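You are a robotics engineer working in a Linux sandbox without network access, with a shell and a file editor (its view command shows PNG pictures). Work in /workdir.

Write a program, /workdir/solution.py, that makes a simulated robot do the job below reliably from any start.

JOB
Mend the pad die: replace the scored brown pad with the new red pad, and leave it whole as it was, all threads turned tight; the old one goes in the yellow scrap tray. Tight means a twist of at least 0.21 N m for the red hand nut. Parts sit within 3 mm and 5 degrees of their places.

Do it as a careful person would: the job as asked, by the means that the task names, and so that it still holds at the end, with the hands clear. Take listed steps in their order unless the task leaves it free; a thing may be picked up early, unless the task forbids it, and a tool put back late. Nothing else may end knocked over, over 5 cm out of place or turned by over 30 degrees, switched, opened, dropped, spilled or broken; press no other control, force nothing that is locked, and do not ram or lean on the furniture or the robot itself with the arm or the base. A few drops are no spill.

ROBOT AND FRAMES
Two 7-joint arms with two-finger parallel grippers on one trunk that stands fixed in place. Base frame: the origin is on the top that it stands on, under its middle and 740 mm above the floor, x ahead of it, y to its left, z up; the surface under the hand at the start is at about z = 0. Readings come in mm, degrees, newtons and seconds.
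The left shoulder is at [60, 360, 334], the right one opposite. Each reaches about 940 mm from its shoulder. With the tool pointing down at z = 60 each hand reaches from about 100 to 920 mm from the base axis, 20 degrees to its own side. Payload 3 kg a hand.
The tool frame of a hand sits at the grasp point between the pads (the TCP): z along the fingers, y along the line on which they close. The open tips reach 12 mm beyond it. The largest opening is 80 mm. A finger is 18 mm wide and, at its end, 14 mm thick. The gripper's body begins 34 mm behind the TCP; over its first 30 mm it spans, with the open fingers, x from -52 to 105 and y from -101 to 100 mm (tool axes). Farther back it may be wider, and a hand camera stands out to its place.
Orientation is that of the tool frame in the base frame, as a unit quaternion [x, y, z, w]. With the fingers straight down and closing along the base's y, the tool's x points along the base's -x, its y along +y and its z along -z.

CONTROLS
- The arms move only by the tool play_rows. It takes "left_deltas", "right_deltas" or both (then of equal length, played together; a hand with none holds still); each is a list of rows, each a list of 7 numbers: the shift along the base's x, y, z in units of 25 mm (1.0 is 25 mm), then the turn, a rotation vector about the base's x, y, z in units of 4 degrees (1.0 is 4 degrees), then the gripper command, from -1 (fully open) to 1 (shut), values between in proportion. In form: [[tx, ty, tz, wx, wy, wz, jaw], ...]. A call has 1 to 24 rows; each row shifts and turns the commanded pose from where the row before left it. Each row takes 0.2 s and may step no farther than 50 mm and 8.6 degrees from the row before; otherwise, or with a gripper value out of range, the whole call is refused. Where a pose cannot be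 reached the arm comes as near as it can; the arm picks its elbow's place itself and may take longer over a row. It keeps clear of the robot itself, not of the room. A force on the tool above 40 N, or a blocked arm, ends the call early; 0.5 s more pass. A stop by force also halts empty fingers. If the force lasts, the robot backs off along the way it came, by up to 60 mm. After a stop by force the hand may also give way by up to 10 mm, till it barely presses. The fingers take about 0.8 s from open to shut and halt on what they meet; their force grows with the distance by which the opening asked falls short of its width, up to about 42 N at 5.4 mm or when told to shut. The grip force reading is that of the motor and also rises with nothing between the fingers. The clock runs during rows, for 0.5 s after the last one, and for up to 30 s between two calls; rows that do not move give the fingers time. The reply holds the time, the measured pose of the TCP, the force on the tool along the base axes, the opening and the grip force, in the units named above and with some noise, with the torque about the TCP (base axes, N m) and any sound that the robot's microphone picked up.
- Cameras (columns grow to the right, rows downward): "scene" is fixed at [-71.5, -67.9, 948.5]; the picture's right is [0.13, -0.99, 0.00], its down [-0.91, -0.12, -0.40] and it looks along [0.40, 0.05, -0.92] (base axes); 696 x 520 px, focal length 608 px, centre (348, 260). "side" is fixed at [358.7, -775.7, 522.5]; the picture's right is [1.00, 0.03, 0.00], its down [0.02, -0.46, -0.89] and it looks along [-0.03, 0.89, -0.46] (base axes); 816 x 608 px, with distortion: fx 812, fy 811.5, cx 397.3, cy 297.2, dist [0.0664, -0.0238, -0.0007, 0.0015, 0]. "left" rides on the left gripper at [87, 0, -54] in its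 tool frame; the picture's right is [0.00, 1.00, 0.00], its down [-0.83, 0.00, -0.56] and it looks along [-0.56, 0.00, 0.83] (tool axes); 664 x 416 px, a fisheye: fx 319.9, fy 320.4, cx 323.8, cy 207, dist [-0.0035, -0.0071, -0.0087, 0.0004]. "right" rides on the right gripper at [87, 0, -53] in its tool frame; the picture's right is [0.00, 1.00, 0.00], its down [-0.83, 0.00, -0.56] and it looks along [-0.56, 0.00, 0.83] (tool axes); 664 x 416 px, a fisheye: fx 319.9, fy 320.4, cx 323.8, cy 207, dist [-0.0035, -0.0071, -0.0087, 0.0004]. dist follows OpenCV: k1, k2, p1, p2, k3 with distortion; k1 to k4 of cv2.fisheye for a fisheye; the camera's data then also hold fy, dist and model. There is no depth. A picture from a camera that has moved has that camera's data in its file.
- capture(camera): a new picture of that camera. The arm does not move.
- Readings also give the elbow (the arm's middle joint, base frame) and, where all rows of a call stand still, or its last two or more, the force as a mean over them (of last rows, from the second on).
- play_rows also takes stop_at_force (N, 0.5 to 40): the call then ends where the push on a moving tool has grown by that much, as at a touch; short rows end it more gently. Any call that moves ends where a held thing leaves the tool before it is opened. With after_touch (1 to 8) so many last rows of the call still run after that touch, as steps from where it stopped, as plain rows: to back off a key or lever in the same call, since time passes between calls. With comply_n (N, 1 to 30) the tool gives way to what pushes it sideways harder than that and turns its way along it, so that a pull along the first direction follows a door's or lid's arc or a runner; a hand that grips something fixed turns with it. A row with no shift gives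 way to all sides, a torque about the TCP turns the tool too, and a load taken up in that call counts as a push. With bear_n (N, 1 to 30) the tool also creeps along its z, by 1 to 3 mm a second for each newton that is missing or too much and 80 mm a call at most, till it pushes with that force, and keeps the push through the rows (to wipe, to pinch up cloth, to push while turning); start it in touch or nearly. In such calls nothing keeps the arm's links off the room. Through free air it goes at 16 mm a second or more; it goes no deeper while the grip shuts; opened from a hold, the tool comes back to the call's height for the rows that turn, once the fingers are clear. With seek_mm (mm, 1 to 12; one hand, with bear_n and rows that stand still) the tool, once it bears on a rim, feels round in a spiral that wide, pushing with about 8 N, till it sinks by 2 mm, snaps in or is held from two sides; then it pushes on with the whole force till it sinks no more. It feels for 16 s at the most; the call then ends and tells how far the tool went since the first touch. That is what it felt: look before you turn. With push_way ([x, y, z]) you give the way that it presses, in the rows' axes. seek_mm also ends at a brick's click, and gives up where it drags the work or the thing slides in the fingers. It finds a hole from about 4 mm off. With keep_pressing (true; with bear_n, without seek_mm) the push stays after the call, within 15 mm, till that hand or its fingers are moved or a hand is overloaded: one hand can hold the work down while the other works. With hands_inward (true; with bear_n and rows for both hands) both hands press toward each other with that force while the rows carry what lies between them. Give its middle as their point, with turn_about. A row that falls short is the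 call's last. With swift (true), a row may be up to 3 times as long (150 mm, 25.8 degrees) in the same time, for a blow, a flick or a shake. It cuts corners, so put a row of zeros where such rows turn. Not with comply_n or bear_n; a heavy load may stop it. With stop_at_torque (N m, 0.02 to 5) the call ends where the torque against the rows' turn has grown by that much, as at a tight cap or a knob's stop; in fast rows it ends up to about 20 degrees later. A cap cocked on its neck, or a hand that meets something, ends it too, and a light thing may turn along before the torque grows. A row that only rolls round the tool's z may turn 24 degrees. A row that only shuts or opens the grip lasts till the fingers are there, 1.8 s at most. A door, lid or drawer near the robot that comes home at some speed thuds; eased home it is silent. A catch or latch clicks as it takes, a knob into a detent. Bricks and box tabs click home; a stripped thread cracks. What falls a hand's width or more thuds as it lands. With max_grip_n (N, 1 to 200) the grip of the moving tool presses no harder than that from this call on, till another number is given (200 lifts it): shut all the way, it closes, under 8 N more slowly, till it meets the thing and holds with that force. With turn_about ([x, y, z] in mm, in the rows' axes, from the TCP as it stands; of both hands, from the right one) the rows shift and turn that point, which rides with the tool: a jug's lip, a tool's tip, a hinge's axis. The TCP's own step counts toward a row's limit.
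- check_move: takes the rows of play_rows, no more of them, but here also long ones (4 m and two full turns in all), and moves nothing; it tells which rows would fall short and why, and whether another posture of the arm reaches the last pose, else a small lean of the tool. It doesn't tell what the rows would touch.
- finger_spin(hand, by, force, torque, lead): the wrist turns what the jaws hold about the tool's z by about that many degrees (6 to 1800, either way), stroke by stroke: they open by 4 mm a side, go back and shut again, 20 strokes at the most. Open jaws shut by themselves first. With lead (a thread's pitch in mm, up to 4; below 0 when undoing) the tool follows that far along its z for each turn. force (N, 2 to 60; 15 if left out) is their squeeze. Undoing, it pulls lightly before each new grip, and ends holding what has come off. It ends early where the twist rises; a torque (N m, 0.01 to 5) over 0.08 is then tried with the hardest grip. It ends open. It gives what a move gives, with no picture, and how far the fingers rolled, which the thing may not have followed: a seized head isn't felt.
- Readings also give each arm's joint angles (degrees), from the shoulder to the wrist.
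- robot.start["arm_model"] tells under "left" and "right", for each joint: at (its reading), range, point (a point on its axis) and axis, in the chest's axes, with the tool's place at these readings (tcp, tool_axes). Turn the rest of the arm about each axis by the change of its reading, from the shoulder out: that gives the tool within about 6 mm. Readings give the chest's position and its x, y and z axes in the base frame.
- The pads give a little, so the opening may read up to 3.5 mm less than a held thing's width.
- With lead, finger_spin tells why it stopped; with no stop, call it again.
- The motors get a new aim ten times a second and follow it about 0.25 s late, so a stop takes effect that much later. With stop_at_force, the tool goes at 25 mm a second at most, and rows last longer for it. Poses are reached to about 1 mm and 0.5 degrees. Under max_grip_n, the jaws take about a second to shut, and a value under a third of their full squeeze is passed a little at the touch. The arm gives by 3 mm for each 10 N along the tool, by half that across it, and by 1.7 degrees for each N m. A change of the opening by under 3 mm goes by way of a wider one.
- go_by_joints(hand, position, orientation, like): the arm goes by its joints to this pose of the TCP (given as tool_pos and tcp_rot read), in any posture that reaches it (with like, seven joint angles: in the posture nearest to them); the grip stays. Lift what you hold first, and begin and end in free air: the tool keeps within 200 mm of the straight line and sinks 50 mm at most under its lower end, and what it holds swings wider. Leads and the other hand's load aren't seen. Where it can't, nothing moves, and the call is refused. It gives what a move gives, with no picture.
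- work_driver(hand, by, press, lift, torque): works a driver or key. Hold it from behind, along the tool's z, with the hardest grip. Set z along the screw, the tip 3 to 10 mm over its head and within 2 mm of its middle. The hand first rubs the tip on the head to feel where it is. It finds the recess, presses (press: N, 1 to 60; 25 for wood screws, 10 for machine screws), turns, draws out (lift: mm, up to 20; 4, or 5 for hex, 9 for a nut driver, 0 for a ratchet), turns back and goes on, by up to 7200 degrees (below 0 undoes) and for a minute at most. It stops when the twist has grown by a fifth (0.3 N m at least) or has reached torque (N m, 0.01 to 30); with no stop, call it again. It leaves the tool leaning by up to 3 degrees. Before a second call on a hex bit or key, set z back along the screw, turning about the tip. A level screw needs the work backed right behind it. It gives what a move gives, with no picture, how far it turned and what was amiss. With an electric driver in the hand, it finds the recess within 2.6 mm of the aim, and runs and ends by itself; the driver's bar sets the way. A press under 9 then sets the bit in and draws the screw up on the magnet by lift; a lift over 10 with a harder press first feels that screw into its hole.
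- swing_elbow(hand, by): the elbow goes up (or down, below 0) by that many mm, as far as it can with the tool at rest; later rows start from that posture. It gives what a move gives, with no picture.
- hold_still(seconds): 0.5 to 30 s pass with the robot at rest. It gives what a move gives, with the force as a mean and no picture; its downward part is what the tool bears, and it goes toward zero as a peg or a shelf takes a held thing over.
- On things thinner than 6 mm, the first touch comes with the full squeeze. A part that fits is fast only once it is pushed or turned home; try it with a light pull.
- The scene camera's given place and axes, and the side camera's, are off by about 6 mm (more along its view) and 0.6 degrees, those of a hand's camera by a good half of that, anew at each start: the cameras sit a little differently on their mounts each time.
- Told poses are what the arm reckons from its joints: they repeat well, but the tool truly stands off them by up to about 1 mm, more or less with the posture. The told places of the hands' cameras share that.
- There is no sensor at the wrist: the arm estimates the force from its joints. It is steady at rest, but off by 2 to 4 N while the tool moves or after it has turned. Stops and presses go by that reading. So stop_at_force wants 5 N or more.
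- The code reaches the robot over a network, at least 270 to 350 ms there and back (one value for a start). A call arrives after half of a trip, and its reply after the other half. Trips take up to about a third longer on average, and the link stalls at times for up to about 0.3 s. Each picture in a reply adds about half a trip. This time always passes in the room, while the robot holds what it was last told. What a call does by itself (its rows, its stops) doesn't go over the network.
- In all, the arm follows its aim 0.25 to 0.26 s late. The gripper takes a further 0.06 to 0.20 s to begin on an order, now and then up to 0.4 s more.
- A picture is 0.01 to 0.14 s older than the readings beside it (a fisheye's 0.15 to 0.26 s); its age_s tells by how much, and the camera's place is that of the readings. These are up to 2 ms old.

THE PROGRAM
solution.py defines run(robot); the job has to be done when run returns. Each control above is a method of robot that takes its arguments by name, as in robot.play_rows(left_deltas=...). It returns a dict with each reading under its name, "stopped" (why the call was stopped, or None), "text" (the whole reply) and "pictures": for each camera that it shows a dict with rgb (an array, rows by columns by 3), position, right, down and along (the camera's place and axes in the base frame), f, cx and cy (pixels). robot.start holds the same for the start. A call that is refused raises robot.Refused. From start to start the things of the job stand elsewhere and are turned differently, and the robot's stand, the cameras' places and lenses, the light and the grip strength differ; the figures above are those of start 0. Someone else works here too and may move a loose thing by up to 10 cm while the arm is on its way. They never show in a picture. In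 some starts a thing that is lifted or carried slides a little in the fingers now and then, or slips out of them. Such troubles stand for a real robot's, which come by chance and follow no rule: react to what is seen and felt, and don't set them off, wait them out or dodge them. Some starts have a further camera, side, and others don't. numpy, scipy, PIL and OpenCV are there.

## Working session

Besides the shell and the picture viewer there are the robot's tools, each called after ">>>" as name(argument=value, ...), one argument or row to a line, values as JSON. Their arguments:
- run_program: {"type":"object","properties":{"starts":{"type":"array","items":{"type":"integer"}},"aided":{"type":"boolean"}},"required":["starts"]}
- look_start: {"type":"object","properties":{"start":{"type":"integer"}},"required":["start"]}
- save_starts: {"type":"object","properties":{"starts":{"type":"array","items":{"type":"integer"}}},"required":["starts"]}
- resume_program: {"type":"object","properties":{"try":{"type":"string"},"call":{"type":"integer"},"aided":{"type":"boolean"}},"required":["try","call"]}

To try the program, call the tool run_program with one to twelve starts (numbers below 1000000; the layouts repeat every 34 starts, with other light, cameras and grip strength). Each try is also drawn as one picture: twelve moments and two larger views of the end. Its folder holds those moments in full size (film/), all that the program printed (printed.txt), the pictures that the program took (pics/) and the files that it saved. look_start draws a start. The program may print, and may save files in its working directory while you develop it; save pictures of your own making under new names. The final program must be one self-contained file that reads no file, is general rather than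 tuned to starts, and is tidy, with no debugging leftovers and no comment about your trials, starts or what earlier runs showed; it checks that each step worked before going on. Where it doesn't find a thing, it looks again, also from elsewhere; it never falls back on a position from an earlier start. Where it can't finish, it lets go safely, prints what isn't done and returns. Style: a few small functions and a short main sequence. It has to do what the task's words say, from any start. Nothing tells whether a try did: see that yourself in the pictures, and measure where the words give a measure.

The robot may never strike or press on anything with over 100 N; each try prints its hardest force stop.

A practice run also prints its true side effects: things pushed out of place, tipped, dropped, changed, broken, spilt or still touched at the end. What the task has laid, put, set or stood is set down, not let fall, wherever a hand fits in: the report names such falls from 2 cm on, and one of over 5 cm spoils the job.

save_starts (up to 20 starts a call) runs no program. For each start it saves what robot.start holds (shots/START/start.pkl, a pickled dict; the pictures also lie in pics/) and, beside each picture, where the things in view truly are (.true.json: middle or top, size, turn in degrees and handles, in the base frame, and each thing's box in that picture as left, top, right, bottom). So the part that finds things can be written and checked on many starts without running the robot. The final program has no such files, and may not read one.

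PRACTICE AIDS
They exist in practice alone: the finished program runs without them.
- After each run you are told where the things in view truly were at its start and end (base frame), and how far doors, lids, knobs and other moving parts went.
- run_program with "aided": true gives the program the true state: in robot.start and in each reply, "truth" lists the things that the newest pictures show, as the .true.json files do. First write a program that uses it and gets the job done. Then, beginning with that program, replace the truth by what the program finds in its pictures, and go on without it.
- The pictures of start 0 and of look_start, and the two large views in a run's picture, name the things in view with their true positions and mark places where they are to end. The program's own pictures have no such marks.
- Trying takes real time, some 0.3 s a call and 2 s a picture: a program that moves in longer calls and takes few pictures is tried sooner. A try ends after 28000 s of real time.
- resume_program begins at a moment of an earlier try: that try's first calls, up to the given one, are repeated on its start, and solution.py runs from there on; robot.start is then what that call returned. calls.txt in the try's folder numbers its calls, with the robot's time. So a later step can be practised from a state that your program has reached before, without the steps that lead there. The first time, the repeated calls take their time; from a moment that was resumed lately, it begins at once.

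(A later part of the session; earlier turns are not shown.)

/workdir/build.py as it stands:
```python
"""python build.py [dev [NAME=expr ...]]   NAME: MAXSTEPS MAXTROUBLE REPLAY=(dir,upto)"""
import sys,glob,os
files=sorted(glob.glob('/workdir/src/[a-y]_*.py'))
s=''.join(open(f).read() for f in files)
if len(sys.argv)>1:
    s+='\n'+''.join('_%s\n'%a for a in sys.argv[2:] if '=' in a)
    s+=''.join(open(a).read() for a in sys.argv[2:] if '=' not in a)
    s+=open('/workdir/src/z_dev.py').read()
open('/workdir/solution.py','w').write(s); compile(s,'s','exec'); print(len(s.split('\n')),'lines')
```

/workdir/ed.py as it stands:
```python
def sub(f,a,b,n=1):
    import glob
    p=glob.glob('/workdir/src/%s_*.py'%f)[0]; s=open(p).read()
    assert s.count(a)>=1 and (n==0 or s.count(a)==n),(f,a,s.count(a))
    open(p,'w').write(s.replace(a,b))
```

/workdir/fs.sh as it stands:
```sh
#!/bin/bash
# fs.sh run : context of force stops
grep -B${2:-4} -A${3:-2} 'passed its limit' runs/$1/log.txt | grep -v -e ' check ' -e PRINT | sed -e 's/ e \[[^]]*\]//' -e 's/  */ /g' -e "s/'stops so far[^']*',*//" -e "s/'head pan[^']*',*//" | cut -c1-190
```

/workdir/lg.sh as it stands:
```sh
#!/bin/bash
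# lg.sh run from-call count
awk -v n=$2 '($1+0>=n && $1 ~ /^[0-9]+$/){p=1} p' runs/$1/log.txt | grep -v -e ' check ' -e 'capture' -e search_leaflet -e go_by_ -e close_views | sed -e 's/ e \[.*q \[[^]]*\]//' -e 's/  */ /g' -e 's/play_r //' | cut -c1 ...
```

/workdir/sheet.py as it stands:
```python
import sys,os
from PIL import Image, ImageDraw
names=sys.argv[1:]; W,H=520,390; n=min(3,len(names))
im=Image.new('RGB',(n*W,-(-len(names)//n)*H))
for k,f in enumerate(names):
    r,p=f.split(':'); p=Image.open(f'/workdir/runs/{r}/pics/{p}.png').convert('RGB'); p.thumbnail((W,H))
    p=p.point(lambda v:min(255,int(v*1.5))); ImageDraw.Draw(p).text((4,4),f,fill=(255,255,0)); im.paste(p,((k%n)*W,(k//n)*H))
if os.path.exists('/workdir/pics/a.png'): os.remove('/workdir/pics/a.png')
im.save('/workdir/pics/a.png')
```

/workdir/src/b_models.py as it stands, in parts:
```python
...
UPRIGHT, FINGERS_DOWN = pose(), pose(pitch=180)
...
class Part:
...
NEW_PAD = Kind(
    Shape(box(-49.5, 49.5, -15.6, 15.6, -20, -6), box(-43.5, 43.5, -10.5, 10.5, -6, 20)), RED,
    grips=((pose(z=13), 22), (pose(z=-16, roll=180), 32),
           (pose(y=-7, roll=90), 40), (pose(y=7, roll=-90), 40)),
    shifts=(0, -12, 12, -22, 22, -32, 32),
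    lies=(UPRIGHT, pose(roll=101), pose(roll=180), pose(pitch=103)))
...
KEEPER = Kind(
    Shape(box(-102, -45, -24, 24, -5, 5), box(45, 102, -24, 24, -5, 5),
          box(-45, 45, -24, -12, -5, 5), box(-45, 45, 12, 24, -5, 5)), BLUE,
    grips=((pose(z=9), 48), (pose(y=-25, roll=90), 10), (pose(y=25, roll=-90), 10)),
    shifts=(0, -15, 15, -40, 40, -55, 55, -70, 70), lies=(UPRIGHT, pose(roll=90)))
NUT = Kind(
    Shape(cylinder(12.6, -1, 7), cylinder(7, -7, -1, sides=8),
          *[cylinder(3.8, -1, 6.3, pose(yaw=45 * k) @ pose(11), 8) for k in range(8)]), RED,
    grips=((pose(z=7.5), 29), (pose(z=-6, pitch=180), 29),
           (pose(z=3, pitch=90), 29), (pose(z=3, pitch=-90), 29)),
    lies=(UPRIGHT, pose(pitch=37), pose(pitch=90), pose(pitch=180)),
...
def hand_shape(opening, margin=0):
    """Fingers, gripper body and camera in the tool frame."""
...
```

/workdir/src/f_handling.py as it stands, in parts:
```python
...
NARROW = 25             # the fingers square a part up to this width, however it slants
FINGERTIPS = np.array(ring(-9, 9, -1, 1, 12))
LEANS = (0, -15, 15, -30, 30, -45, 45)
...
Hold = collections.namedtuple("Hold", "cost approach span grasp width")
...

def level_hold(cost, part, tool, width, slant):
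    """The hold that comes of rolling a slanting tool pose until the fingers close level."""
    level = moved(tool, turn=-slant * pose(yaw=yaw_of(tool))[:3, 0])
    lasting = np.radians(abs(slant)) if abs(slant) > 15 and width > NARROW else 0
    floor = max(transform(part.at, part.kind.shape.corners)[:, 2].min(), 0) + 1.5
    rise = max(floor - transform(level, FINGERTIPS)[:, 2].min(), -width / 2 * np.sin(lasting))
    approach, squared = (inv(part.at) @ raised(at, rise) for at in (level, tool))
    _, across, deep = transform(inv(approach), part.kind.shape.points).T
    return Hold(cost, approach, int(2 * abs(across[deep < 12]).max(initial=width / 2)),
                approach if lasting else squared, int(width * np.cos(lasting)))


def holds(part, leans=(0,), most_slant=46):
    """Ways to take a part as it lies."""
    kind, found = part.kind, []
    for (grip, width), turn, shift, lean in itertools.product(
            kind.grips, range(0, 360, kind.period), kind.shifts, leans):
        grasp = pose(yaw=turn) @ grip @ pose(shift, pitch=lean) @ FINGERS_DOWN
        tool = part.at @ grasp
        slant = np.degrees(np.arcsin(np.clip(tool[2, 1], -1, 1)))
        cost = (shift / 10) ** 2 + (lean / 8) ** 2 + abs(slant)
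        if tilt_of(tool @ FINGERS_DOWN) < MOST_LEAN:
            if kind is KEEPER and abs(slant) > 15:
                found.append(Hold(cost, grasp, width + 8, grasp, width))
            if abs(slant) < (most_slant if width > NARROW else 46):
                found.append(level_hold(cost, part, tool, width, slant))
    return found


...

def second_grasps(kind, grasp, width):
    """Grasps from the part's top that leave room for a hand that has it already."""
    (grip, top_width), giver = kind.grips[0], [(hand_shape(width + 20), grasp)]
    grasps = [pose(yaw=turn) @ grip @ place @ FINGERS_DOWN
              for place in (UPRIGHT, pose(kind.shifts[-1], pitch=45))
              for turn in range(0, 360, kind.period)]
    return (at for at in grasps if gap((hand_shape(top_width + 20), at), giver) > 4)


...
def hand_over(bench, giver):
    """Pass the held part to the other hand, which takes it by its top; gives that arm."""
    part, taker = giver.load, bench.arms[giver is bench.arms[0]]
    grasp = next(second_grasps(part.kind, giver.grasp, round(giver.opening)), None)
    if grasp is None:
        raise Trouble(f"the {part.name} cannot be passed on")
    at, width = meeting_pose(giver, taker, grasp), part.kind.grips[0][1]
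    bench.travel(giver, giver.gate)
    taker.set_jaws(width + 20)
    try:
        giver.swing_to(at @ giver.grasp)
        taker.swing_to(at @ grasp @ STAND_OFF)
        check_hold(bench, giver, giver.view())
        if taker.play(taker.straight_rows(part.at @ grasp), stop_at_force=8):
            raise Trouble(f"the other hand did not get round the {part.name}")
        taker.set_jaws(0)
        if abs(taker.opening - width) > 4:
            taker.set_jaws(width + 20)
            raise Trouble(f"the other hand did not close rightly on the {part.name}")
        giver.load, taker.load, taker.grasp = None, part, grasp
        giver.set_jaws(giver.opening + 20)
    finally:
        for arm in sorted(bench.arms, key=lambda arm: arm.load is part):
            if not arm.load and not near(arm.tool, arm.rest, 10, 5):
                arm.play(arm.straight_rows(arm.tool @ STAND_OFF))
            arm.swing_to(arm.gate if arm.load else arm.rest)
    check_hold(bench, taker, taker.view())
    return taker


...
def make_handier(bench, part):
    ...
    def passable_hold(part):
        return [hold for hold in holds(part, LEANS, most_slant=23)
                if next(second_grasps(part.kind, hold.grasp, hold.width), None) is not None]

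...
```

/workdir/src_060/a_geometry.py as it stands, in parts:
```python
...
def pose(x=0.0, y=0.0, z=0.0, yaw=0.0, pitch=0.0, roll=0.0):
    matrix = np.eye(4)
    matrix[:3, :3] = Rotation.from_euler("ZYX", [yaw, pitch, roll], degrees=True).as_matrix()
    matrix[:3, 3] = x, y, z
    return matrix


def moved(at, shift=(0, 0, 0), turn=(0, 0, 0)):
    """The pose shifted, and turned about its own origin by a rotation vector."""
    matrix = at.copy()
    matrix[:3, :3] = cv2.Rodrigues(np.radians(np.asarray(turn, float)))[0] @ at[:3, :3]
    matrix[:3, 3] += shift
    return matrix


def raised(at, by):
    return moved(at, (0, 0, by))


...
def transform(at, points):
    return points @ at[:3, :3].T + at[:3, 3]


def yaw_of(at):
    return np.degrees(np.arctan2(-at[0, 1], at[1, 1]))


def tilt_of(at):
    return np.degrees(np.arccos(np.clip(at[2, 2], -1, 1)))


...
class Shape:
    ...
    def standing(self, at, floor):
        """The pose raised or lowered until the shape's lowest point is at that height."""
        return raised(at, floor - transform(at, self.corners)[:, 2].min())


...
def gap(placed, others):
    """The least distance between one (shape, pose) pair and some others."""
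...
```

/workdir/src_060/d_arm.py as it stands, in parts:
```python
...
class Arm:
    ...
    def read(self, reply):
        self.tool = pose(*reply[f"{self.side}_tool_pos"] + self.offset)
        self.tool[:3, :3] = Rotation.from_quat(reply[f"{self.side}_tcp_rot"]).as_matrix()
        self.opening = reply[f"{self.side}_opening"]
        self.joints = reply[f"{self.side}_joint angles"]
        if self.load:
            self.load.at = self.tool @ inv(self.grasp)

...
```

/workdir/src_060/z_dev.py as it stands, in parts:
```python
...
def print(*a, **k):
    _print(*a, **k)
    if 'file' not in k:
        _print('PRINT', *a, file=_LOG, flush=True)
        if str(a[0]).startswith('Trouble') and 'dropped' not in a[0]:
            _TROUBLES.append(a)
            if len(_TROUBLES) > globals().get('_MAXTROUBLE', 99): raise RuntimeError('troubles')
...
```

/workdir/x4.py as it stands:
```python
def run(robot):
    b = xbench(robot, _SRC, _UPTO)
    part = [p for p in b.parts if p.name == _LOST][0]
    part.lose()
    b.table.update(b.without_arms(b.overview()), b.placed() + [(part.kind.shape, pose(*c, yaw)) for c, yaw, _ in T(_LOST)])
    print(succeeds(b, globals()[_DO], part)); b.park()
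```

```bash
cd /workdir; ./fs.sh 072 2>&1 | cut -c1-220 | head -40; grep -n -e DROP -e hunt -e PRINT runs/072_start190/log.txt | cut -c1-160; grep -n -B3 -A12 -m1 'DROP brown' runs/072_start190/log.txt | grep -o '^[0-9]*-[0-9]* capture.*'; ls runs/072_start190/pics | grep png | tail -14 | tr '\n' ' '; grep -B14 'cannot be passed' runs/072_start189/log.txt | grep -v -e ' check ' -e capture | sed -e 's/ e \[.*q \[[^]]*\]//' -e 's/  */ /g' | cut -c1-170
```

```text
grep: runs/072/log.txt: No such file or directory
214:!!!!! DROP keeper plate 1 13
216:PRINT Trouble: dropped keeper plate.
243:      hunt keeper plate [355.6  40.4  46.1] y-90.0 t3.4 ERR [ 0.6  0.4 -0.9] y0.0 truetilt 0 (5.3s)
302:!!!!! DROP brown pad 1 18
304:PRINT Trouble: dropped brown pad.
332:      hunt brown pad [363.8  41.5  55. ] y-89.9 t56.2 ERR [-0.2 -0.5  0. ] y-5.9 truetilt 56 (8.7s)
363:PRINT Trouble: no hand has a clear way with the brown pad.
400:PRINT Trouble: no hand has a clear way with the brown pad.
437:PRINT Trouble: no hand has a clear way with the brown pad.
474:PRINT Trouble: no hand has a clear way with the brown pad.
511:PRINT Trouble: no hand has a clear way with the brown pad.
515:PRINT Not done: lay the brown pad in the tray; put in the red pad; put on the keeper plate; screw the right nut tight; screw the left nut tight; see that th
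309-223 capture scene
245_scene.png 250_right.png 252_right.png 255_right.png 263_scene.png 264_scene.png 268_right.png 271_right.png 274_right.png 277_right.png 306_scene.png 332_scene.png 358_scene.png 384_scene.png  choose red pad right approach [-22. -7. -0.] y180.0 t101.0 o65 goal [218.9 58.3 54.2] y-35.8 t101.0 (0.1s)
487 t1219 go_by_ r 0 [330.1 109.1 329.8] [105.1 0.1 0.1] o 79.8 F [ 0 0 -1] 
488 t1223 play_r r 12 [236.1 44.7 81.7] [144.1 -0.3 -0.1] o 64.8 F [ 2 -1 1] 
 seen_at red pad [218.8 58.5 14.2] y-35.7 t101.0 ov 0.99 ERR [-0.2 -0.5 -0.8] y0.3 truetilt 101 (0.1s)
490 t1228 play_r r 17 {'stop_at_force': 6} [235.5 45.3 21.2] [144.6 0.1 0.2] o 64.8 F [ 0 -2 0] 
 seen_at red pad [218.8 58.4 14.2] y-35.6 t101.0 ov 0.97 ERR [-0.2 -0.6 -0.8] y0.4 truetilt 101 (0.1s)
 still_there red pad True shown 0.86/0.86 (0.1s)
492 t1231 play_r r 2 [235.7 45.5 21.7] [144.6 0.1 0.1] o 41.8 F [-1 -2 3] 
493 t1233 play_r r 10 {'stop_at_force': 20} [235.9 45. 60.8] [144.6 0.2 0.2] o 41.0 F [ 2 1 -2] 
 check_hold red pad in tool [22.5 0. -9.1] y-90.0 t90.0 ov 0.93 ERR [-0.4 -0.3 -1.4] y-83.8 truetilt 98 (0.1s)
PRINT Trouble: the red pad cannot be passed on.
--
 choose red pad right approach [-22. -7. 0.] y-180.0 t101.0 o65 goal [223.4 78.7 54.2] y-2.2 t101.0 (0.1s)
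554 t1394 go_by_ r 0 [330.7 109.8 329.8] [105.1 0.1 -0.2] o 79.5 F [-2 0 -2] 
555 t1398 play_r r 15 [244.7 76.4 81.8] [177.7 0.1 0.3] o 64.5 F [1 0 0] 
 seen_at red pad [223.4 79.1 14.2] y-2.1 t101.0 ov 0.98 ERR [ 0.4 0.1 -0.8] y-0.1 truetilt 101 (0.1s)
557 t1403 play_r r 17 {'stop_at_force': 6} [245.8 77.4 20. ] [177.7 -0.1 -0.1] o 64.5 F [ 0 -1 -1] 
 seen_at red pad [223.4 78.8 14.2] y-2.1 t101.0 ov 0.96 ERR [ 0.4 -0.2 -0.8] y-0.1 truetilt 101 (0.1s)
 still_there red pad True shown 0.83/0.83 (0.1s)
559 t1406 play_r r 2 [246. 77.8 21. ] [177.9 -0.1 -0.2] o 41.5 F [0 0 0] 
560 t1409 play_r r 10 {'stop_at_force': 20} [245.9 77.6 60.2] [177.9 -0.1 -0.1] o 41.2 F [ 0 1 -2] 
 check_hold red pad in tool [24.3 0. -8.3] y-90.0 t90.0 ov 0.94 ERR [-1.3 0.2 -1. ] y87.0 truetilt 98 (0.1s)
PRINT Trouble: the red pad cannot be passed on.
```

```bash
cd /workdir && cat fs.sh; for s in 182 184 186; do ./fs.sh 072_start$s | cut -c1-200; done; R=072_start190; python sheet.py $R:268_right $R:271_right $R:274_right; cat > t7.py <<'EOF'
import glob
exec(''.join(open(f).read() for f in sorted(glob.glob('src/[a-y]_*.py'))))
for kind,lie in ((NEW_PAD,pose(roll=101)),(NEW_PAD,pose(roll=180)),(NEW_PAD,pose(pitch=103)),(NUT,pose(pitch=180)),(NUT,pose(pitch=90)),(KEEPER,pose(roll=90))):
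    p=Part('x',kind); p.at=kind.shape.standing(lie,0); (grip,tw)=kind.grips[0]
    out=[]
    for h in sorted(holds(p,LEANS,23),key=first):
        g=[gap((hand_shape(tw+20),pose(yaw=turn) @ grip @ place @ FINGERS_DOWN),[(hand_shape(h.width+20),h.grasp)]) for place in (UPRIGHT, pose(kind.shifts[-1], pitch=45)) for turn in range(0,360,kind.period)]
        if max(g)>2: out.append('c%.0f x%.0f:%.1f'%(h.cost,h.grasp[0,3],max(g)))
    print(tilt_of(lie),len(out),out[:24:2])
EOF
python t7.py
```

```text
#!/bin/bash
# fs.sh run : context of force stops
grep -B${2:-4} -A${3:-2} 'passed its limit' runs/$1/log.txt | grep -v -e ' check ' -e PRINT | sed -e 's/ e \[[^]]*\]//' -e 's/  */ /g' -e "s/'stops so far[^']*',*//" -e "s/'head pan[^']*',*//" | cut -c1-190
286 t728 play_r l 16 [283.7 25.4 62. ] [-20. -0.1 -0.3] o 4.9 F [1 0 0] q [ 58 12 -2 155 2 12 34] 
287 capture left
 seen_at keeper plate [284.3 -29.7 5. ] y-89.1 t0.0 ov 0.97 ERR [-0.7 0.3 0. ] y-0.1 truetilt 180 (0.1s)
 still_there keeper plate True shown 1.00/1.00 (0.1s)
288 t732 play_r l 12 {'stop_at_force': 6} [283.6 25.9 22.4] [-19.9 -0.3 0.2] o 4.9 F [ 1 1 -1] q [ 59 20 -2 153 3 6 34] [ 'stopped in row 12 (left hand): the force on the tool passed its lim
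289 t737 play_r l 20 {'bear_n': 5} [239.7 25.7 22. ] [-19.9 -0.4 -0.1] o 4.7 F [2 0 5] q [ 64 19 -2 157 4 4 39] []
290 t738 play_r l 2 [238.8 25.8 60.2] [-20. -0.3 0.2] o 4.9 F [0 2 0] q [ 67 11 -4 159 2 10 41] []
167 capture right
 still_there left nut True shown 0.99/1.00 (0.0s)
168 t432 play_r r 7 [305.4 75.7 73.6] [15.5 0.9 0.4] o 40.0 F [ 0 2 -2] q [ 80 21 -17 136 17 25 32] 
169 t433 play_r r 2 [305.1 76.5 73.7] [15.7 -0.2 -0.3] o 40.0 F [-1 2 -3] q [ 81 22 -18 136 16 24 34] 
170 t435 play_r r 9 [304.6 77.3 73.9] [110.7 -0.3 -0.2] o 28.6 F [-2 2 0] q [ 61 20 0 137 0 23 -50] [ 'stopped in row 7 (right hand): the force on the tool passed its limit at 40 N (the read
171 t437 play_r r 2 [304.6 77.3 73.9] [110.7 -0.3 -0.2] o 40.6 F [-1 3 -1] q [ 61 20 0 137 0 23 -50] []
172 t438 play_r r 3 [304.3 77.4 134. ] [110.7 -0.3 -0.2] o 40.6 F [-1 1 -2] q [ 60 11 0 138 0 31 -50] []
 seen_at red pad None ov 0.00 TRUE [([224.0, -101.0, 20.0], -38.0, 0)] (0.1s)
 seen_at left nut [129.9 119.6 7. ] y-88.8 t0.0 ov 0.96 ERR [-0.1 -0.4 -0. ] y0.2 truetilt 0 (0.1s)
 seen_at right nut None ov 0.00 TRUE [([130.0, 120.0, 7.0], 1.0, 0), ([340.0, -151.0, 7.0], -1.0, 0)] (0.0s)
167 t417 play_r r 2 [220.8 119.1 45.6] [90. 0.6 0. ] o 47.6 F [ 1 -1 -4] q [ 70 25 1 134 -2 21 -17] 
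168 t419 play_r r 9 {'stop_at_force': 6} [220.1 120.2 22.7] [90. 1.1 0.2] o 0.0 F [0 1 2] q [ 70 29 1 133 -2 19 -17] [ 'stopped in row 8 (right hand): the force on the tool passed its limit 
169 t421 play_r r 2 [220. 120.1 22.7] [90. 1.2 0.1] o 12.4 F [-1 2 1] q [ 70 29 1 133 -2 19 -17] []
101.0 62 ['c15 x0:3.6', 'c16 x22:4.7', 'c16 x12:10.5', 'c19 x22:13.1', 'c19 x-22:13.1', 'c21 x32:12.8', 'c25 x32:19.8', 'c25 x-32:19.8', 'c25 x0:15.3', 'c25 x0:15.3', 'c27 x12:17.4', 'c27 x-12:9.1']
180.0 98 ['c0 x0:12.9', 'c1 x12:20.2', 'c1 x-12:20.2', 'c4 x0:14.5', 'c4 x0:14.5', 'c5 x22:30.2', 'c5 x-22:30.2', 'c5 x12:18.1', 'c5 x-12:25.8', 'c5 x-12:18.1', 'c5 x12:25.8', 'c8 x22:23.8']
103.0 84 ['c4 x0:14.5', 'c5 x12:25.8', 'c8 x22:32.9', 'c14 x32:31.7', 'c14 x0:19.3', 'c16 x12:19.6', 'c16 x-12:21.2', 'c19 x22:15.1', 'c19 x-22:26.8', 'c24 x32:15.6', 'c24 x-32:32.9', 'c27 x0:2.4']
180.0 80 ['c0 x-0:15.5', 'c0 x-0:15.5', 'c0 x-0:15.5', 'c0 x-0:15.5', 'c4 x-0:15.5', 'c4 x-0:15.5', 'c4 x-0:15.5', 'c4 x-0:15.5', 'c4 x-0:15.5', 'c4 x-0:15.5', 'c4 x-0:15.5', 'c4 x-0:15.5']
89.99999999999999 5 ['c14 x-0:14.9', 'c32 x-2:8.9', 'c32 x-2:4.5']
89.99999999999999 114 ['c0 x0:14.2', 'c2 x15:24.8', 'c2 x-15:24.8', 'c4 x0:24.7', 'c4 x0:24.7', 'c6 x15:35.4', 'c6 x-15:17.0', 'c6 x-15:35.4', 'c6 x15:17.0', 'c14 x0:32.8', 'c14 x0:32.8', 'c16 x40:38.0']
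```

View /workdir/pics/a.png

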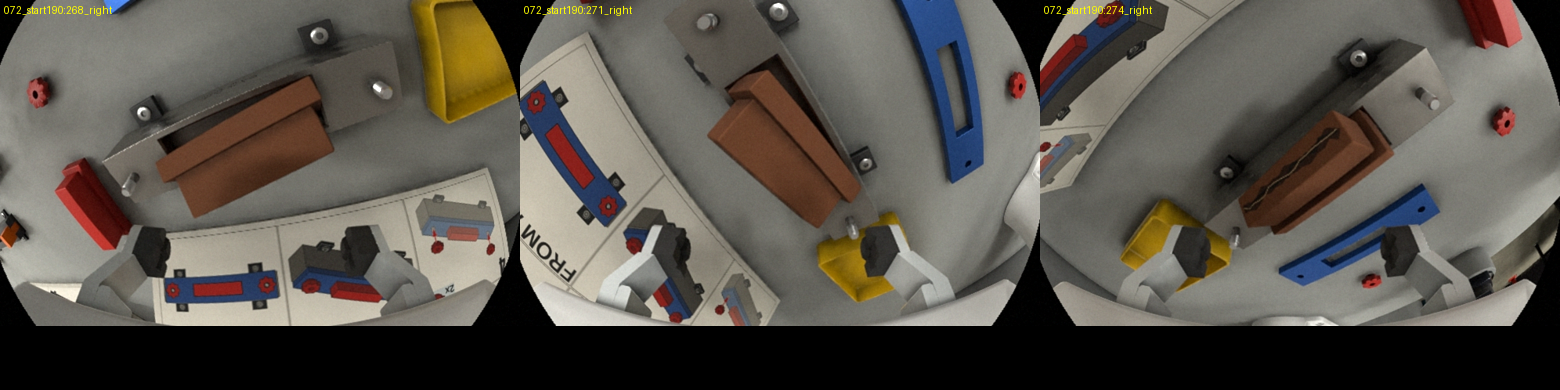

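```bash
cd /workdir && python - <<'EOF'
from ed import sub
s=open('src/f_handling.py').read()
a=s.index('def level_hold('); b=s.index('def holds(')
new='''def level_holds(cost, part, tool, width, slant):
    """The holds that come of rolling a slanting tool pose until the fingers close level."""
    level = moved(tool, turn=-slant * pose(yaw=yaw_of(tool))[:3, 0])
    lasting = np.radians(abs(slant)) if abs(slant) > 15 and width > NARROW else 0
    floor = max(transform(part.at, part.kind.shape.corners)[:, 2].min(), 0) + 1.5
    least = max(floor - transform(level, FINGERTIPS)[:, 2].min(), -width / 2 * np.sin(lasting))
    for rise in (0, 5, 10) if lasting else (0,):
        approach, squared = (inv(part.at) @ raised(at, least + rise) for at in (level, tool))
        _, across, deep = transform(inv(approach), part.kind.shape.points).T
        span = int(2 * abs(across[deep < 12]).max(initial=width / 2))
        yield Hold(cost + 4 * rise, approach, span,
                   approach if lasting else squared, int(width * np.cos(lasting)))


'''
open('src/f_handling.py','w').write(s[:a]+new+s[b:])
sub('f','found.append(level_hold(cost, part, tool, width, slant))','found += level_holds(cost, part, tool, width, slant)')
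sub('f','def second_grasps(kind, grasp, width):','def second_grasp(kind, grasp, width, room):')
sub('f','"""Grasps from the part\'s top that leave room for a hand that has it already."""','"""A grasp from the part\'s top that leaves room for a hand that has it already, or None."""')
sub('f','''    return (at for at in grasps if gap((hand_shape(top_width + 20), at), giver) > 4)''','''    return next((at for at in grasps if gap((hand_shape(top_width + 20), at), giver) > room), None)''')
sub('f','grasp = next(second_grasps(part.kind, giver.grasp, round(giver.opening)), None)','grasp = second_grasp(part.kind, giver.grasp, round(giver.opening), 3)')
sub('f','if next(second_grasps(part.kind, hold.grasp, hold.width), None) is not None]','if second_grasp(part.kind, hold.grasp, hold.width, 8) is not None]')
EOF
grep -n -e 'hunt brown' -A6 runs/072_start190/log.txt | cut -c1-60 | head; python build.py dev MAXTROUBLE=4 "SRC='072_start190'" UPTO=245 "LOST='brown pad'" "DO='scrap'" xb.py x4.py; grep -n 'DROP red' -A8 runs/072_start189/log.txt | cut -c1-70
```

```text
332:      hunt brown pad [363.8  41.5  55. ] y-89.9 t56.2 ER
333-238 t566 play_r r 20  [330.1 109.4 329.5] [105.1  -0.3  
334-239 t568 go_by_ r 0  [ 509.7 -361.3  500.2] [-0.5  0.1  
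335-      choose None (0.2s)
336-      choose None (0.9s)
337-      choose None (0.0s)
338-      choose None (1.3s)
1732 lines
559:!!!!! DROP red pad 8 14
560-390 t975 play_r l 12  [355.1 -60.3 100.8] [-90.2   1.3  -0.3] o 46
561-PRINT Trouble: dropped red pad.
562-391 t976 play_r l 2  [355.  -60.3 100.8] [-90.2   1.2  -0.2] o 58.
563-392 t978 play_r l 3  [354.8 -60.3 160.9] [-90.2   1.2  -0.2] o 58.
564-393 t980 play_r l 10  [ 329.7 -109.8  330.1] [-105.1    0.3    0.4
565-394 t983 go_by_ l 0  [509.3 360.4 499.5] [ 0.2  0.  -0.2] o 58.8 F
566-395 capture scene
567-      search_leaflet 0.38 [445.3  31.7   0. ] y-2.0 t0.0 (0.4s)
```

>>> resume_program(
  try="072_start190",
  call=223,
  aided=true,
)

```text
start 190: the program ran to its end; ended at 829 s after 132 calls; force stops 0; side effects: none; picture: runs/073_start190/film.png
truly, at the start (base frame, mm): new red pad middle [379.0, -146.0, 20.0], turned -7.0 degrees; keeper plate middle [355.0, 40.0, 47.0], turned -90.0 degrees; red hand nut middle [355.0, 126.0, 59.0], turned -90.0 degrees; red hand nut middle [355.0, -46.0, 59.0], turned -90.0 degrees; scored brown pad middle [355.0, 40.0, 48.0], turned -90.0 degrees; yellow scrap tray top [365.0, 265.0, 4.0], turned -90.0 degrees; pad die leaflet middle [579.0, 70.0, 133.0], turned -101.0 degrees; yellow scrap tray middle [365.0, 265.0, 15.0], turned -90.0 degrees
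truly, at the end (base frame, mm): new red pad middle [379.0, -146.0, 20.0], turned -7.0 degrees; keeper plate middle [220.0, 90.0, 5.0], turned -90.0 degrees; red hand nut middle [130.0, 120.0, 7.0], turned 0.0 degrees; red hand nut middle [249.0, -121.0, 7.0], turned 0.0 degrees; scored brown pad middle [366.0, 267.0, 24.0], turned 90.0 degrees; yellow scrap tray top [365.0, 265.0, 4.0], turned -90.0 degrees
Trouble: the fingers did not close rightly on the brown pad.
True
```

```bash
cd /workdir && for r in $(ls runs | tail -1); do echo == $r; ./lg.sh $r 17 400 | grep -v -e 'seen_at \(red\|scrap\|left\|right\|keeper\)' | head -40; done
```

```text
== 073_start190
17 t555 r 16 [372.6 41.3 120.4] [-143.2 -0.1 -0. ] o 79.6 F [ 2 0 -2] 
 search_fallen 0.89 [363. 41. 55.9] y94.6 t16.6 ERR [-1. -1. 0.9] y-1.4 truetilt 56 (8.6s)
 hunt brown pad [363. 41. 55.9] y-85.4 t16.6 ERR [-1. -1. 0.9] y-1.4 truetilt 56 (9.2s)
19 t569 r 19 [329.2 110.3 330.1] [105.3 -0. -0.3] o 79.6 F [ 0 0 -3] 
 choose brown pad right approach [-0. 0. 13.] y178.6 t15.9 o49 goal [367.1 265.9 24. ] y-90.2 t0.0 (0.1s)
24 t580 r 10 [365.7 41.9 128.2] [94.9 4.5 0.1] o 48.8 F [ 0 0 -1] 
 seen_at brown pad [370. 40.1 55.9] y-85.7 t16.6 ov 0.84 ERR [ 6. -1.9 0.9] y-1.7 truetilt 56 (0.2s)
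 choose brown pad right approach [ 0. 0. 13.] y178.6 t15.9 o49 goal [367.1 265.9 24. ] y-90.2 t0.0 (0.1s)
28 t583 r 6 [371.8 41.3 128. ] [94.3 5. 0.2] o 48.8 F [-1 0 -1] 
 seen_at brown pad [356.4 39.8 55.9] y-85.3 t16.6 ov 0.83 ERR [-7.6 -2.2 0.9] y-1.3 truetilt 56 (0.2s)
 choose brown pad right approach [-0. 0. 13.] y178.6 t15.9 o49 goal [367.1 265.9 24. ] y-90.2 t0.0 (0.1s)
32 t587 r 6 [358.5 41.6 128.5] [94.5 4.9 -0.3] o 48.8 F [ 1 0 -2] 
 seen_at brown pad [358. 41.1 55.9] y-87.0 t16.6 ov 0.79 ERR [-6. -0.9 0.9] y-3.0 truetilt 56 (0.2s)
34 t592 r 17 {'stop_at_force': 6} [360.2 42.6 68.6] [93. 5. 0.3] o 48.8 F [-1 1 1] 
 seen_at brown pad [360.3 40. 55.9] y-83.2 t16.6 ov 0.83 ERR [-2.7 0. 5.9] y6.8 truetilt 68 (0.2s)
 still_there brown pad True shown 0.90/0.95 (0.2s)
36 t595 r 2 [359.7 42.8 69.1] [92.9 4.9 0.2] o 41.6 F [-2 0 4] 
37 t596 r 2 [360. 41.7 68. ] [92.9 4.9 0.2] o 49.6 F [0 0 1] 
38 t598 r 3 [360. 42.4 128.5] [92.9 4.9 0.1] o 49.6 F [ 0 -1 -1] 
PRINT Trouble: the fingers did not close rightly on the brown pad.
39 t601 r 10 [328.5 109.7 330.2] [105.1 0.1 -0.2] o 49.6 F [-1 -2 0] 
45 t614 r 22 [370.1 39.6 120.7] [-23. -0.5 -0. ] o 79.6 F [-2 -2 -2] 
48 t619 r 16 [369.6 40.1 120. ] [57.2 0.3 0. ] o 79.6 F [-1 -2 -1] 
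51 t624 r 16 [370.1 40.3 119.8] [137.1 -0.2 0.3] o 79.6 F [0 0 1] 
54 t629 r 16 [369.4 39. 119.8] [-142.8 0.3 -0.1] o 79.6 F [0 0 1] 
 search_fallen 0.97 [362. 40.7 49.9] y92.5 t68.0 ERR [ 1. 0.7 -0.1] y-0.5 truetilt 68 (8.5s)
 hunt brown pad [362. 40.7 49.9] y-87.5 t68.0 ERR [ 1. 0.7 -0.1] y-0.5 truetilt 68 (9.1s)
56 t643 r 20 [328.6 110.4 329.9] [105.2 -0.2 0.1] o 79.6 F [ 0 0 -1] 
 choose None (0.0s)
 choose None (0.3s)
 choose brown pad left approach [22. -9.3 0.9] y0.0 t74.6 o70 goal [362. 40.7 89.9] y-87.5 t68.0 (0.2s)
61 t660 l 13 [359.9 16.9 118.8] [-87.4 44.8 -0.2] o 70.4 F [-1 -1 0] 
 seen_at brown pad [361.3 42.1 49.9] y-87.2 t68.0 ov 0.97 ERR [ 0.3 2.1 -0.1] y-0.2 truetilt 68 (0.1s)
63 t665 l 17 {'stop_at_force': 6} [360. 17.7 62.7] [-87.3 44.7 -0.1] o 70.4 F [ 0 -2 -1] ["stopped in row 17 (left hand): the force on the tool changed by as much as was asked; the commanded pose now 
64 t666 l 3 [359.3 17.6 123. ] [-87.4 44.7 -0.2] o 70.4 F [ 1 -1 -1] 
 choose brown pad left approach [-22. -9.3 0.9] y0.0 t74.6 o70 goal [361.3 42.1 89.9] y-87.2 t68.0 (0.5s)
67 t672 l 17 [358.1 62. 118.2] [-87.2 -44.9 0.2] o 70.4 F [ 1 2 -1] 
 seen_at brown pad [361.4 41.4 49.9] y-87.3 t68.0 ov 0.87 ERR [ 0.4 1.4 -0.1] y-0.3 truetilt 68 (0.1s)
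69 t677 l 16 {'stop_at_force': 6} [357.1 61.5 58.9] [-87. -45.2 -0.3] o 70.4 F [ 0 -1 0] 
 still_there brown pad True shown 0.10/1.00 (0.0s)
```

```bash
cd /workdir && python - <<'EOF'
from ed import sub
sub('b','pose(roll=180), pose(pitch=103)))','pose(roll=180), pose(pitch=103), pose(roll=55)))')
EOF
python build.py dev MAXTROUBLE=9 DROP=0.35
```

```text
1709 lines
```

>>> run_program(
  starts=[193,194,195,196,197,198,199,200,201,202,203,102],
  aided=true,
)

```text
start 193: the program ran to its end; ended at 1041 s after 414 calls; force stops 0; side effects: none; picture: runs/074_start193/film.png
truly, at the start (base frame, mm): new red pad middle [318.0, -235.0, 20.0], turned 61.0 degrees; keeper plate middle [355.0, 40.0, 47.0], turned -90.0 degrees; red hand nut middle [355.0, 126.0, 59.0], turned -90.0 degrees; red hand nut middle [355.0, -46.0, 59.0], turned -90.0 degrees; scored brown pad middle [355.0, 40.0, 48.0], turned -90.0 degrees; yellow scrap tray top [315.0, 211.0, 4.0], turned -157.0 degrees; pad die leaflet middle [598.0, 18.0, 133.0], turned -85.0 degrees; yellow scrap tray middle [315.0, 211.0, 15.0], turned -157.0 degrees; blue banded die middle [250.0, -330.0, 32.0], turned -90.0 degrees; die set-up leaflet middle [624.0, -580.0, 133.0], turned -90.0 degrees; green banded die middle [250.0, -406.0, 32.0], turned -90.0 degrees
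truly, at the end (base frame, mm): new red pad middle [355.0, 40.0, 48.0], turned 90.0 degrees; keeper plate middle [355.0, 41.0, 47.0], turned -90.0 degrees; red hand nut middle [355.0, 126.0, 59.0], turned -1.0 degrees; red hand nut middle [355.0, -46.0, 59.0], turned 59.0 degrees; scored brown pad middle [316.0, 212.0, 24.0], turned -156.0 degrees; yellow scrap tray top [315.0, 211.0, 4.0], turned -157.0 degrees
Trouble: dropped left nut.
The die is mended.

start 194: the program ran to its end; ended at 879 s after 380 calls; force stops 0; side effects: none; picture: runs/074_start194/film.png
truly, at the start (base frame, mm): new red pad middle [322.0, -221.0, 20.0], turned 86.0 degrees; keeper plate middle [355.0, 90.0, 47.0], turned -90.0 degrees; red hand nut middle [355.0, 176.0, 59.0], turned -90.0 degrees; red hand nut middle [355.0, 4.0, 59.0], turned -90.0 degrees; scored brown pad middle [355.0, 90.0, 48.0], turned -90.0 degrees; yellow scrap tray top [230.0, 99.0, 4.0], turned -178.0 degrees; pad die leaflet middle [610.0, 131.0, 133.0], turned -95.0 degrees; die set-up leaflet middle [624.0, -530.0, 133.0], turned -90.0 degrees; blue banded die middle [250.0, -280.0, 32.0], turned -90.0 degrees; green banded die middle [250.0, -356.0, 32.0], turned -90.0 degrees
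truly, at the end (base frame, mm): new red pad middle [355.0, 90.0, 48.0], turned 90.0 degrees; keeper plate middle [355.0, 90.0, 47.0], turned -90.0 degrees; red hand nut middle [355.0, 176.0, 59.0], turned 85.0 degrees; red hand nut middle [355.0, 4.0, 59.0], turned 57.0 degrees; scored brown pad middle [231.0, 98.0, 24.0], turned 2.0 degrees; yellow scrap tray top [230.0, 99.0, 4.0], turned -178.0 degrees
Trouble: dropped left nut.
The die is mended.

start 195: the program ran to its end; ended at 1411 s after 589 calls; force stops 1, the hardest at 40 N; side effects: none; picture: runs/074_start195/film.png
truly, at the start (base frame, mm): new red pad middle [162.0, 8.0, 20.0], turned -158.0 degrees; keeper plate middle [305.0, -10.0, 47.0], turned -90.0 degrees; red hand nut middle [305.0, 76.0, 59.0], turned -90.0 degrees; red hand nut middle [305.0, -96.0, 59.0], turned -90.0 degrees; scored brown pad middle [305.0, -10.0, 48.0], turned -90.0 degrees; yellow scrap tray top [315.0, 215.0, 4.0], turned -90.0 degrees; pad die leaflet middle [531.0, -5.0, 133.0], turned -99.0 degrees; yellow scrap tray middle [315.0, 215.0, 15.0], turned -90.0 degrees
truly, at the end (base frame, mm): new red pad middle [305.0, -10.0, 48.0], turned 90.0 degrees; keeper plate middle [306.0, -11.0, 47.0], turned -90.0 degrees; red hand nut middle [305.0, 76.0, 59.0], turned -100.0 degrees; red hand nut middle [305.0, -96.0, 59.0], turned 47.0 degrees; scored brown pad middle [319.0, 213.0, 24.0], turned -90.0 degrees; yellow scrap tray top [315.0, 215.0, 4.0], turned -90.0 degrees
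Trouble: the right nut left the fingers.
Trouble: the keeper plate left the fingers.
Trouble: dropped keeper plate.
Trouble: dropped keeper plate.
Trouble: dropped left nut.
The die is mended.

start 196: the program ran to its end; ended at 1331 s after 553 calls; force stops 0; side effects: none; picture: runs/074_start196/film.png
truly, at the start (base frame, mm): new red pad middle [454.0, -143.0, 20.0], turned -72.0 degrees; keeper plate middle [355.0, -60.0, 47.0], turned -90.0 degrees; red hand nut middle [355.0, 26.0, 59.0], turned -90.0 degrees; red hand nut middle [355.0, -146.0, 59.0], turned -90.0 degrees; scored brown pad middle [355.0, -60.0, 48.0], turned -90.0 degrees; yellow scrap tray top [365.0, 165.0, 4.0], turned -90.0 degrees; pad die leaflet middle [622.0, -20.0, 133.0], turned -88.0 degrees; blue banded die middle [250.0, -430.0, 32.0], turned -90.0 degrees; green banded die middle [250.0, -506.0, 32.0], turned -90.0 degrees; yellow scrap tray middle [365.0, 165.0, 15.0], turned -90.0 degrees
truly, at the end (base frame, mm): new red pad middle [355.0, -60.0, 48.0], turned -90.0 degrees; keeper plate middle [354.0, -59.0, 47.0], turned -90.0 degrees; red hand nut middle [355.0, 26.0, 59.0], turned -61.0 degrees; red hand nut middle [355.0, -146.0, 59.0], turned 143.0 degrees; scored brown pad middle [366.0, 165.0, 24.0], turned -91.0 degrees; yellow scrap tray top [365.0, 165.0, 4.0], turned -90.0 degrees
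Trouble: dropped right nut.
Trouble: dropped left nut.
Trouble: dropped keeper plate.
Trouble: dropped brown pad.
Trouble: dropped keeper plate.
The die is mended.

start 197: the program ran to its end; ended at 835 s after 345 calls; force stops 0; side effects: none; picture: runs/074_start197/film.png
truly, at the start (base frame, mm): new red pad middle [259.0, -6.0, 20.0], turned 81.0 degrees; keeper plate middle [355.0, -60.0, 47.0], turned -90.0 degrees; red hand nut middle [355.0, 26.0, 59.0], turned -90.0 degrees; red hand nut middle [355.0, -146.0, 59.0], turned -90.0 degrees; scored brown pad middle [355.0, -60.0, 48.0], turned -90.0 degrees; yellow scrap tray top [397.0, 104.0, 4.0], turned 126.0 degrees; pad die leaflet middle [604.0, -140.0, 133.0], turned -91.0 degrees; yellow scrap tray middle [397.0, 104.0, 15.0], turned 126.0 degrees
truly, at the end (base frame, mm): new red pad middle [355.0, -60.0, 48.0], turned 90.0 degrees; keeper plate middle [355.0, -59.0, 47.0], turned -90.0 degrees; red hand nut middle [355.0, 26.0, 59.0], turned 73.0 degrees; red hand nut middle [355.0, -146.0, 59.0], turned 46.0 degrees; scored brown pad middle [397.0, 104.0, 24.0], turned -54.0 degrees; yellow scrap tray top [397.0, 104.0, 4.0], turned 126.0 degrees
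The die is mended.

start 198: the program ran to its end; ended at 1108 s after 458 calls; force stops 0; side effects: none; picture: runs/074_start198/film.png
truly, at the start (base frame, mm): new red pad middle [262.0, -251.0, 20.0], turned -19.0 degrees; keeper plate middle [355.0, -10.0, 47.0], turned -90.0 degrees; red hand nut middle [355.0, 76.0, 59.0], turned -90.0 degrees; red hand nut middle [355.0, -96.0, 59.0], turned -90.0 degrees; scored brown pad middle [355.0, -10.0, 48.0], turned -90.0 degrees; yellow scrap tray top [343.0, 172.0, 4.0], turned 98.0 degrees; pad die leaflet middle [614.0, 126.0, 133.0], turned -92.0 degrees; yellow scrap tray middle [343.0, 172.0, 15.0], turned 98.0 degrees; die set-up leaflet middle [624.0, -630.0, 133.0], turned -90.0 degrees
truly, at the end (base frame, mm): new red pad middle [355.0, -10.0, 48.0], turned 90.0 degrees; keeper plate middle [355.0, -10.0, 47.0], turned -90.0 degrees; red hand nut middle [355.0, 76.0, 59.0], turned 71.0 degrees; red hand nut middle [355.0, -96.0, 59.0], turned 108.0 degrees; scored brown pad middle [344.0, 173.0, 24.0], turned -82.0 degrees; yellow scrap tray top [343.0, 172.0, 4.0], turned 98.0 degrees
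Trouble: dropped right nut.
Trouble: dropped right nut.
The die is mended.

start 199: the program ran to its end; ended at 1904 s after 758 calls; force stops 2, the hardest at 40 N; side effects: none; picture: runs/074_start199/film.png
truly, at the start (base frame, mm): new red pad middle [320.0, -131.0, 20.0], turned -42.0 degrees; keeper plate middle [355.0, 40.0, 47.0], turned -90.0 degrees; red hand nut middle [355.0, 126.0, 59.0], turned -90.0 degrees; red hand nut middle [355.0, -46.0, 59.0], turned -90.0 degrees; scored brown pad middle [355.0, 40.0, 48.0], turned -90.0 degrees; yellow scrap tray top [365.0, 265.0, 4.0], turned -90.0 degrees; pad die leaflet middle [594.0, 102.0, 133.0], turned -81.0 degrees; yellow scrap tray middle [365.0, 265.0, 15.0], turned -90.0 degrees; blue banded die middle [250.0, -330.0, 32.0], turned -90.0 degrees
truly, at the end (base frame, mm): new red pad middle [355.0, 40.0, 48.0], turned -90.0 degrees; keeper plate middle [355.0, 40.0, 47.0], turned -90.0 degrees; red hand nut middle [355.0, 126.0, 59.0], turned 69.0 degrees; red hand nut middle [355.0, -46.0, 59.0], turned 115.0 degrees; scored brown pad middle [367.0, 266.0, 24.0], turned -90.0 degrees; yellow scrap tray top [365.0, 265.0, 4.0], turned -90.0 degrees
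Trouble: dropped right nut.
Trouble: the right nut does not come to lie handily.
Trouble: the red pad left the fingers.
Trouble: dropped red pad.
Trouble: dropped keeper plate.
Trouble: dropped right nut.
The die is mended.

start 200: the program ran to its end; ended at 1186 s after 490 calls; force stops 1, the hardest at 40 N; side effects: pd scrap was pushed out of place; picture: runs/074_start200/film.png
truly, at the start (base frame, mm): new red pad middle [192.0, -38.0, 20.0], turned -39.0 degrees; keeper plate middle [355.0, -60.0, 47.0], turned -90.0 degrees; red hand nut middle [355.0, 26.0, 59.0], turned -90.0 degrees; red hand nut middle [355.0, -146.0, 59.0], turned -90.0 degrees; scored brown pad middle [355.0, -60.0, 48.0], turned -90.0 degrees; yellow scrap tray top [365.0, 165.0, 4.0], turned -90.0 degrees; pad die leaflet middle [576.0, -170.0, 133.0], turned -94.0 degrees; yellow scrap tray middle [365.0, 165.0, 15.0], turned -90.0 degrees; die set-up leaflet middle [624.0, -680.0, 133.0], turned -90.0 degrees
truly, at the end (base frame, mm): new red pad middle [355.0, -60.0, 48.0], turned -90.0 degrees; keeper plate middle [355.0, -59.0, 47.0], turned -90.0 degrees; red hand nut middle [355.0, 26.0, 59.0], turned 76.0 degrees; red hand nut middle [355.0, -146.0, 59.0], turned -5.0 degrees; scored brown pad middle [367.0, 295.0, 24.0], turned -92.0 degrees; yellow scrap tray top [366.0, 296.0, 4.0], turned -90.0 degrees
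Trouble: dropped keeper plate.
Trouble: dropped red pad.
Trouble: the keeper plate is not where it was.
Trouble: the fingers did not close rightly on the brown pad.
The die is mended.

start 201: the program ran to its end; ended at 1439 s after 592 calls; force stops 0; side effects: none; picture: runs/074_start201/film.png
truly, at the start (base frame, mm): new red pad middle [299.0, -130.0, 20.0], turned 73.0 degrees; keeper plate middle [305.0, 90.0, 47.0], turned -90.0 degrees; red hand nut middle [305.0, 176.0, 59.0], turned -90.0 degrees; red hand nut middle [305.0, 4.0, 59.0], turned -90.0 degrees; scored brown pad middle [305.0, 90.0, 48.0], turned -90.0 degrees; yellow scrap tray top [182.0, 43.0, 4.0], turned -6.0 degrees; pad die leaflet middle [537.0, 181.0, 133.0], turned -88.0 degrees; die set-up leaflet middle [574.0, -530.0, 133.0], turned -90.0 degrees; blue banded die middle [200.0, -280.0, 32.0], turned -90.0 degrees
truly, at the end (base frame, mm): new red pad middle [305.0, 91.0, 48.0], turned 90.0 degrees; keeper plate middle [305.0, 91.0, 47.0], turned -90.0 degrees; red hand nut middle [305.0, 176.0, 59.0], turned 92.0 degrees; red hand nut middle [305.0, 4.0, 59.0], turned -107.0 degrees; scored brown pad middle [181.0, 43.0, 24.0], turned -7.0 degrees; yellow scrap tray top [182.0, 43.0, 4.0], turned -6.0 degrees
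Trouble: the fingers did not get round the keeper plate.
Trouble: dropped keeper plate.
Trouble: dropped right nut.
Trouble: dropped left nut.
The die is mended.

start 202: the program ran to its end; ended at 864 s after 376 calls; force stops 0; side effects: none; picture: runs/074_start202/film.png
truly, at the start (base frame, mm): new red pad middle [235.0, -201.0, 20.0], turned 99.0 degrees; keeper plate middle [355.0, 40.0, 47.0], turned -90.0 degrees; red hand nut middle [355.0, 126.0, 59.0], turned -90.0 degrees; red hand nut middle [355.0, -46.0, 59.0], turned -90.0 degrees; scored brown pad middle [355.0, 40.0, 48.0], turned -90.0 degrees; yellow scrap tray top [232.0, 10.0, 4.0], turned 57.0 degrees; pad die leaflet middle [553.0, -11.0, 133.0], turned -90.0 degrees; die set-up leaflet middle [624.0, -580.0, 133.0], turned -90.0 degrees
truly, at the end (base frame, mm): new red pad middle [355.0, 40.0, 48.0], turned 90.0 degrees; keeper plate middle [355.0, 40.0, 47.0], turned -90.0 degrees; red hand nut middle [355.0, 126.0, 59.0], turned 33.0 degrees; red hand nut middle [355.0, -46.0, 59.0], turned 55.0 degrees; scored brown pad middle [234.0, 10.0, 24.0], turned -122.0 degrees; yellow scrap tray top [232.0, 10.0, 4.0], turned 57.0 degrees
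Trouble: dropped red pad.
The die is mended.

start 203: the program ran to its end; ended at 1136 s after 475 calls; force stops 0; side effects: none; picture: runs/074_start203/film.png
truly, at the start (base frame, mm): new red pad middle [330.0, -170.0, 20.0], turned -129.0 degrees; keeper plate middle [355.0, 40.0, 47.0], turned -90.0 degrees; red hand nut middle [355.0, 126.0, 59.0], turned -90.0 degrees; red hand nut middle [355.0, -46.0, 59.0], turned -90.0 degrees; scored brown pad middle [355.0, 40.0, 48.0], turned -90.0 degrees; yellow scrap tray top [250.0, 70.0, 4.0], turned -83.0 degrees; pad die leaflet middle [569.0, -74.0, 133.0], turned -88.0 degrees
truly, at the end (base frame, mm): new red pad middle [355.0, 40.0, 48.0], turned -90.0 degrees; keeper plate middle [355.0, 40.0, 47.0], turned -90.0 degrees; red hand nut middle [130.0, 120.0, 7.0], turned 1.0 degrees; red hand nut middle [33.0, 5.0, 15.0], turned 165.0 degrees; scored brown pad middle [251.0, 69.0, 24.0], turned -83.0 degrees; yellow scrap tray top [250.0, 70.0, 4.0], turned -83.0 degrees
Trouble: dropped left nut.
Trouble: dropped keeper plate.
Trouble: dropped right nut.
Trouble: the right nut is nowhere to be seen.
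Trouble: the right nut is nowhere to be seen.
Trouble: the right nut is nowhere to be seen.
Trouble: the right nut is nowhere to be seen.
Trouble: the right nut is nowhere to be seen.
Not done: screw the right nut tight; screw the left nut tight; see that the brown pad is still in the tray

start 102: the program ran to its end; ended at 990 s after 416 calls; force stops 0; side effects: none; picture: runs/074_start102/film.png
truly, at the start (base frame, mm): new red pad middle [239.0, -186.0, 20.0], turned -50.0 degrees; keeper plate middle [355.0, -60.0, 47.0], turned -90.0 degrees; red hand nut middle [355.0, 26.0, 59.0], turned -90.0 degrees; red hand nut middle [355.0, -146.0, 59.0], turned -90.0 degrees; scored brown pad middle [355.0, -60.0, 48.0], turned -90.0 degrees; yellow scrap tray top [365.0, 165.0, 4.0], turned -90.0 degrees; pad die leaflet middle [572.0, -153.0, 133.0], turned -103.0 degrees; blue banded die middle [250.0, -430.0, 32.0], turned -90.0 degrees; yellow scrap tray middle [365.0, 165.0, 15.0], turned -90.0 degrees; green banded die middle [250.0, -506.0, 32.0], turned -90.0 degrees; yellow banded die middle [250.0, -580.0, 32.0], turned -90.0 degrees
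truly, at the end (base frame, mm): new red pad middle [355.0, -60.0, 48.0], turned -90.0 degrees; keeper plate middle [356.0, -61.0, 47.0], turned -90.0 degrees; red hand nut middle [355.0, 26.0, 59.0], turned -64.0 degrees; red hand nut middle [355.0, -146.0, 59.0], turned 152.0 degrees; scored brown pad middle [366.0, 166.0, 24.0], turned -90.0 degrees; yellow scrap tray top [365.0, 165.0, 4.0], turned -90.0 degrees
Trouble: dropped right nut.
Trouble: dropped left nut.
The die is mended.
```

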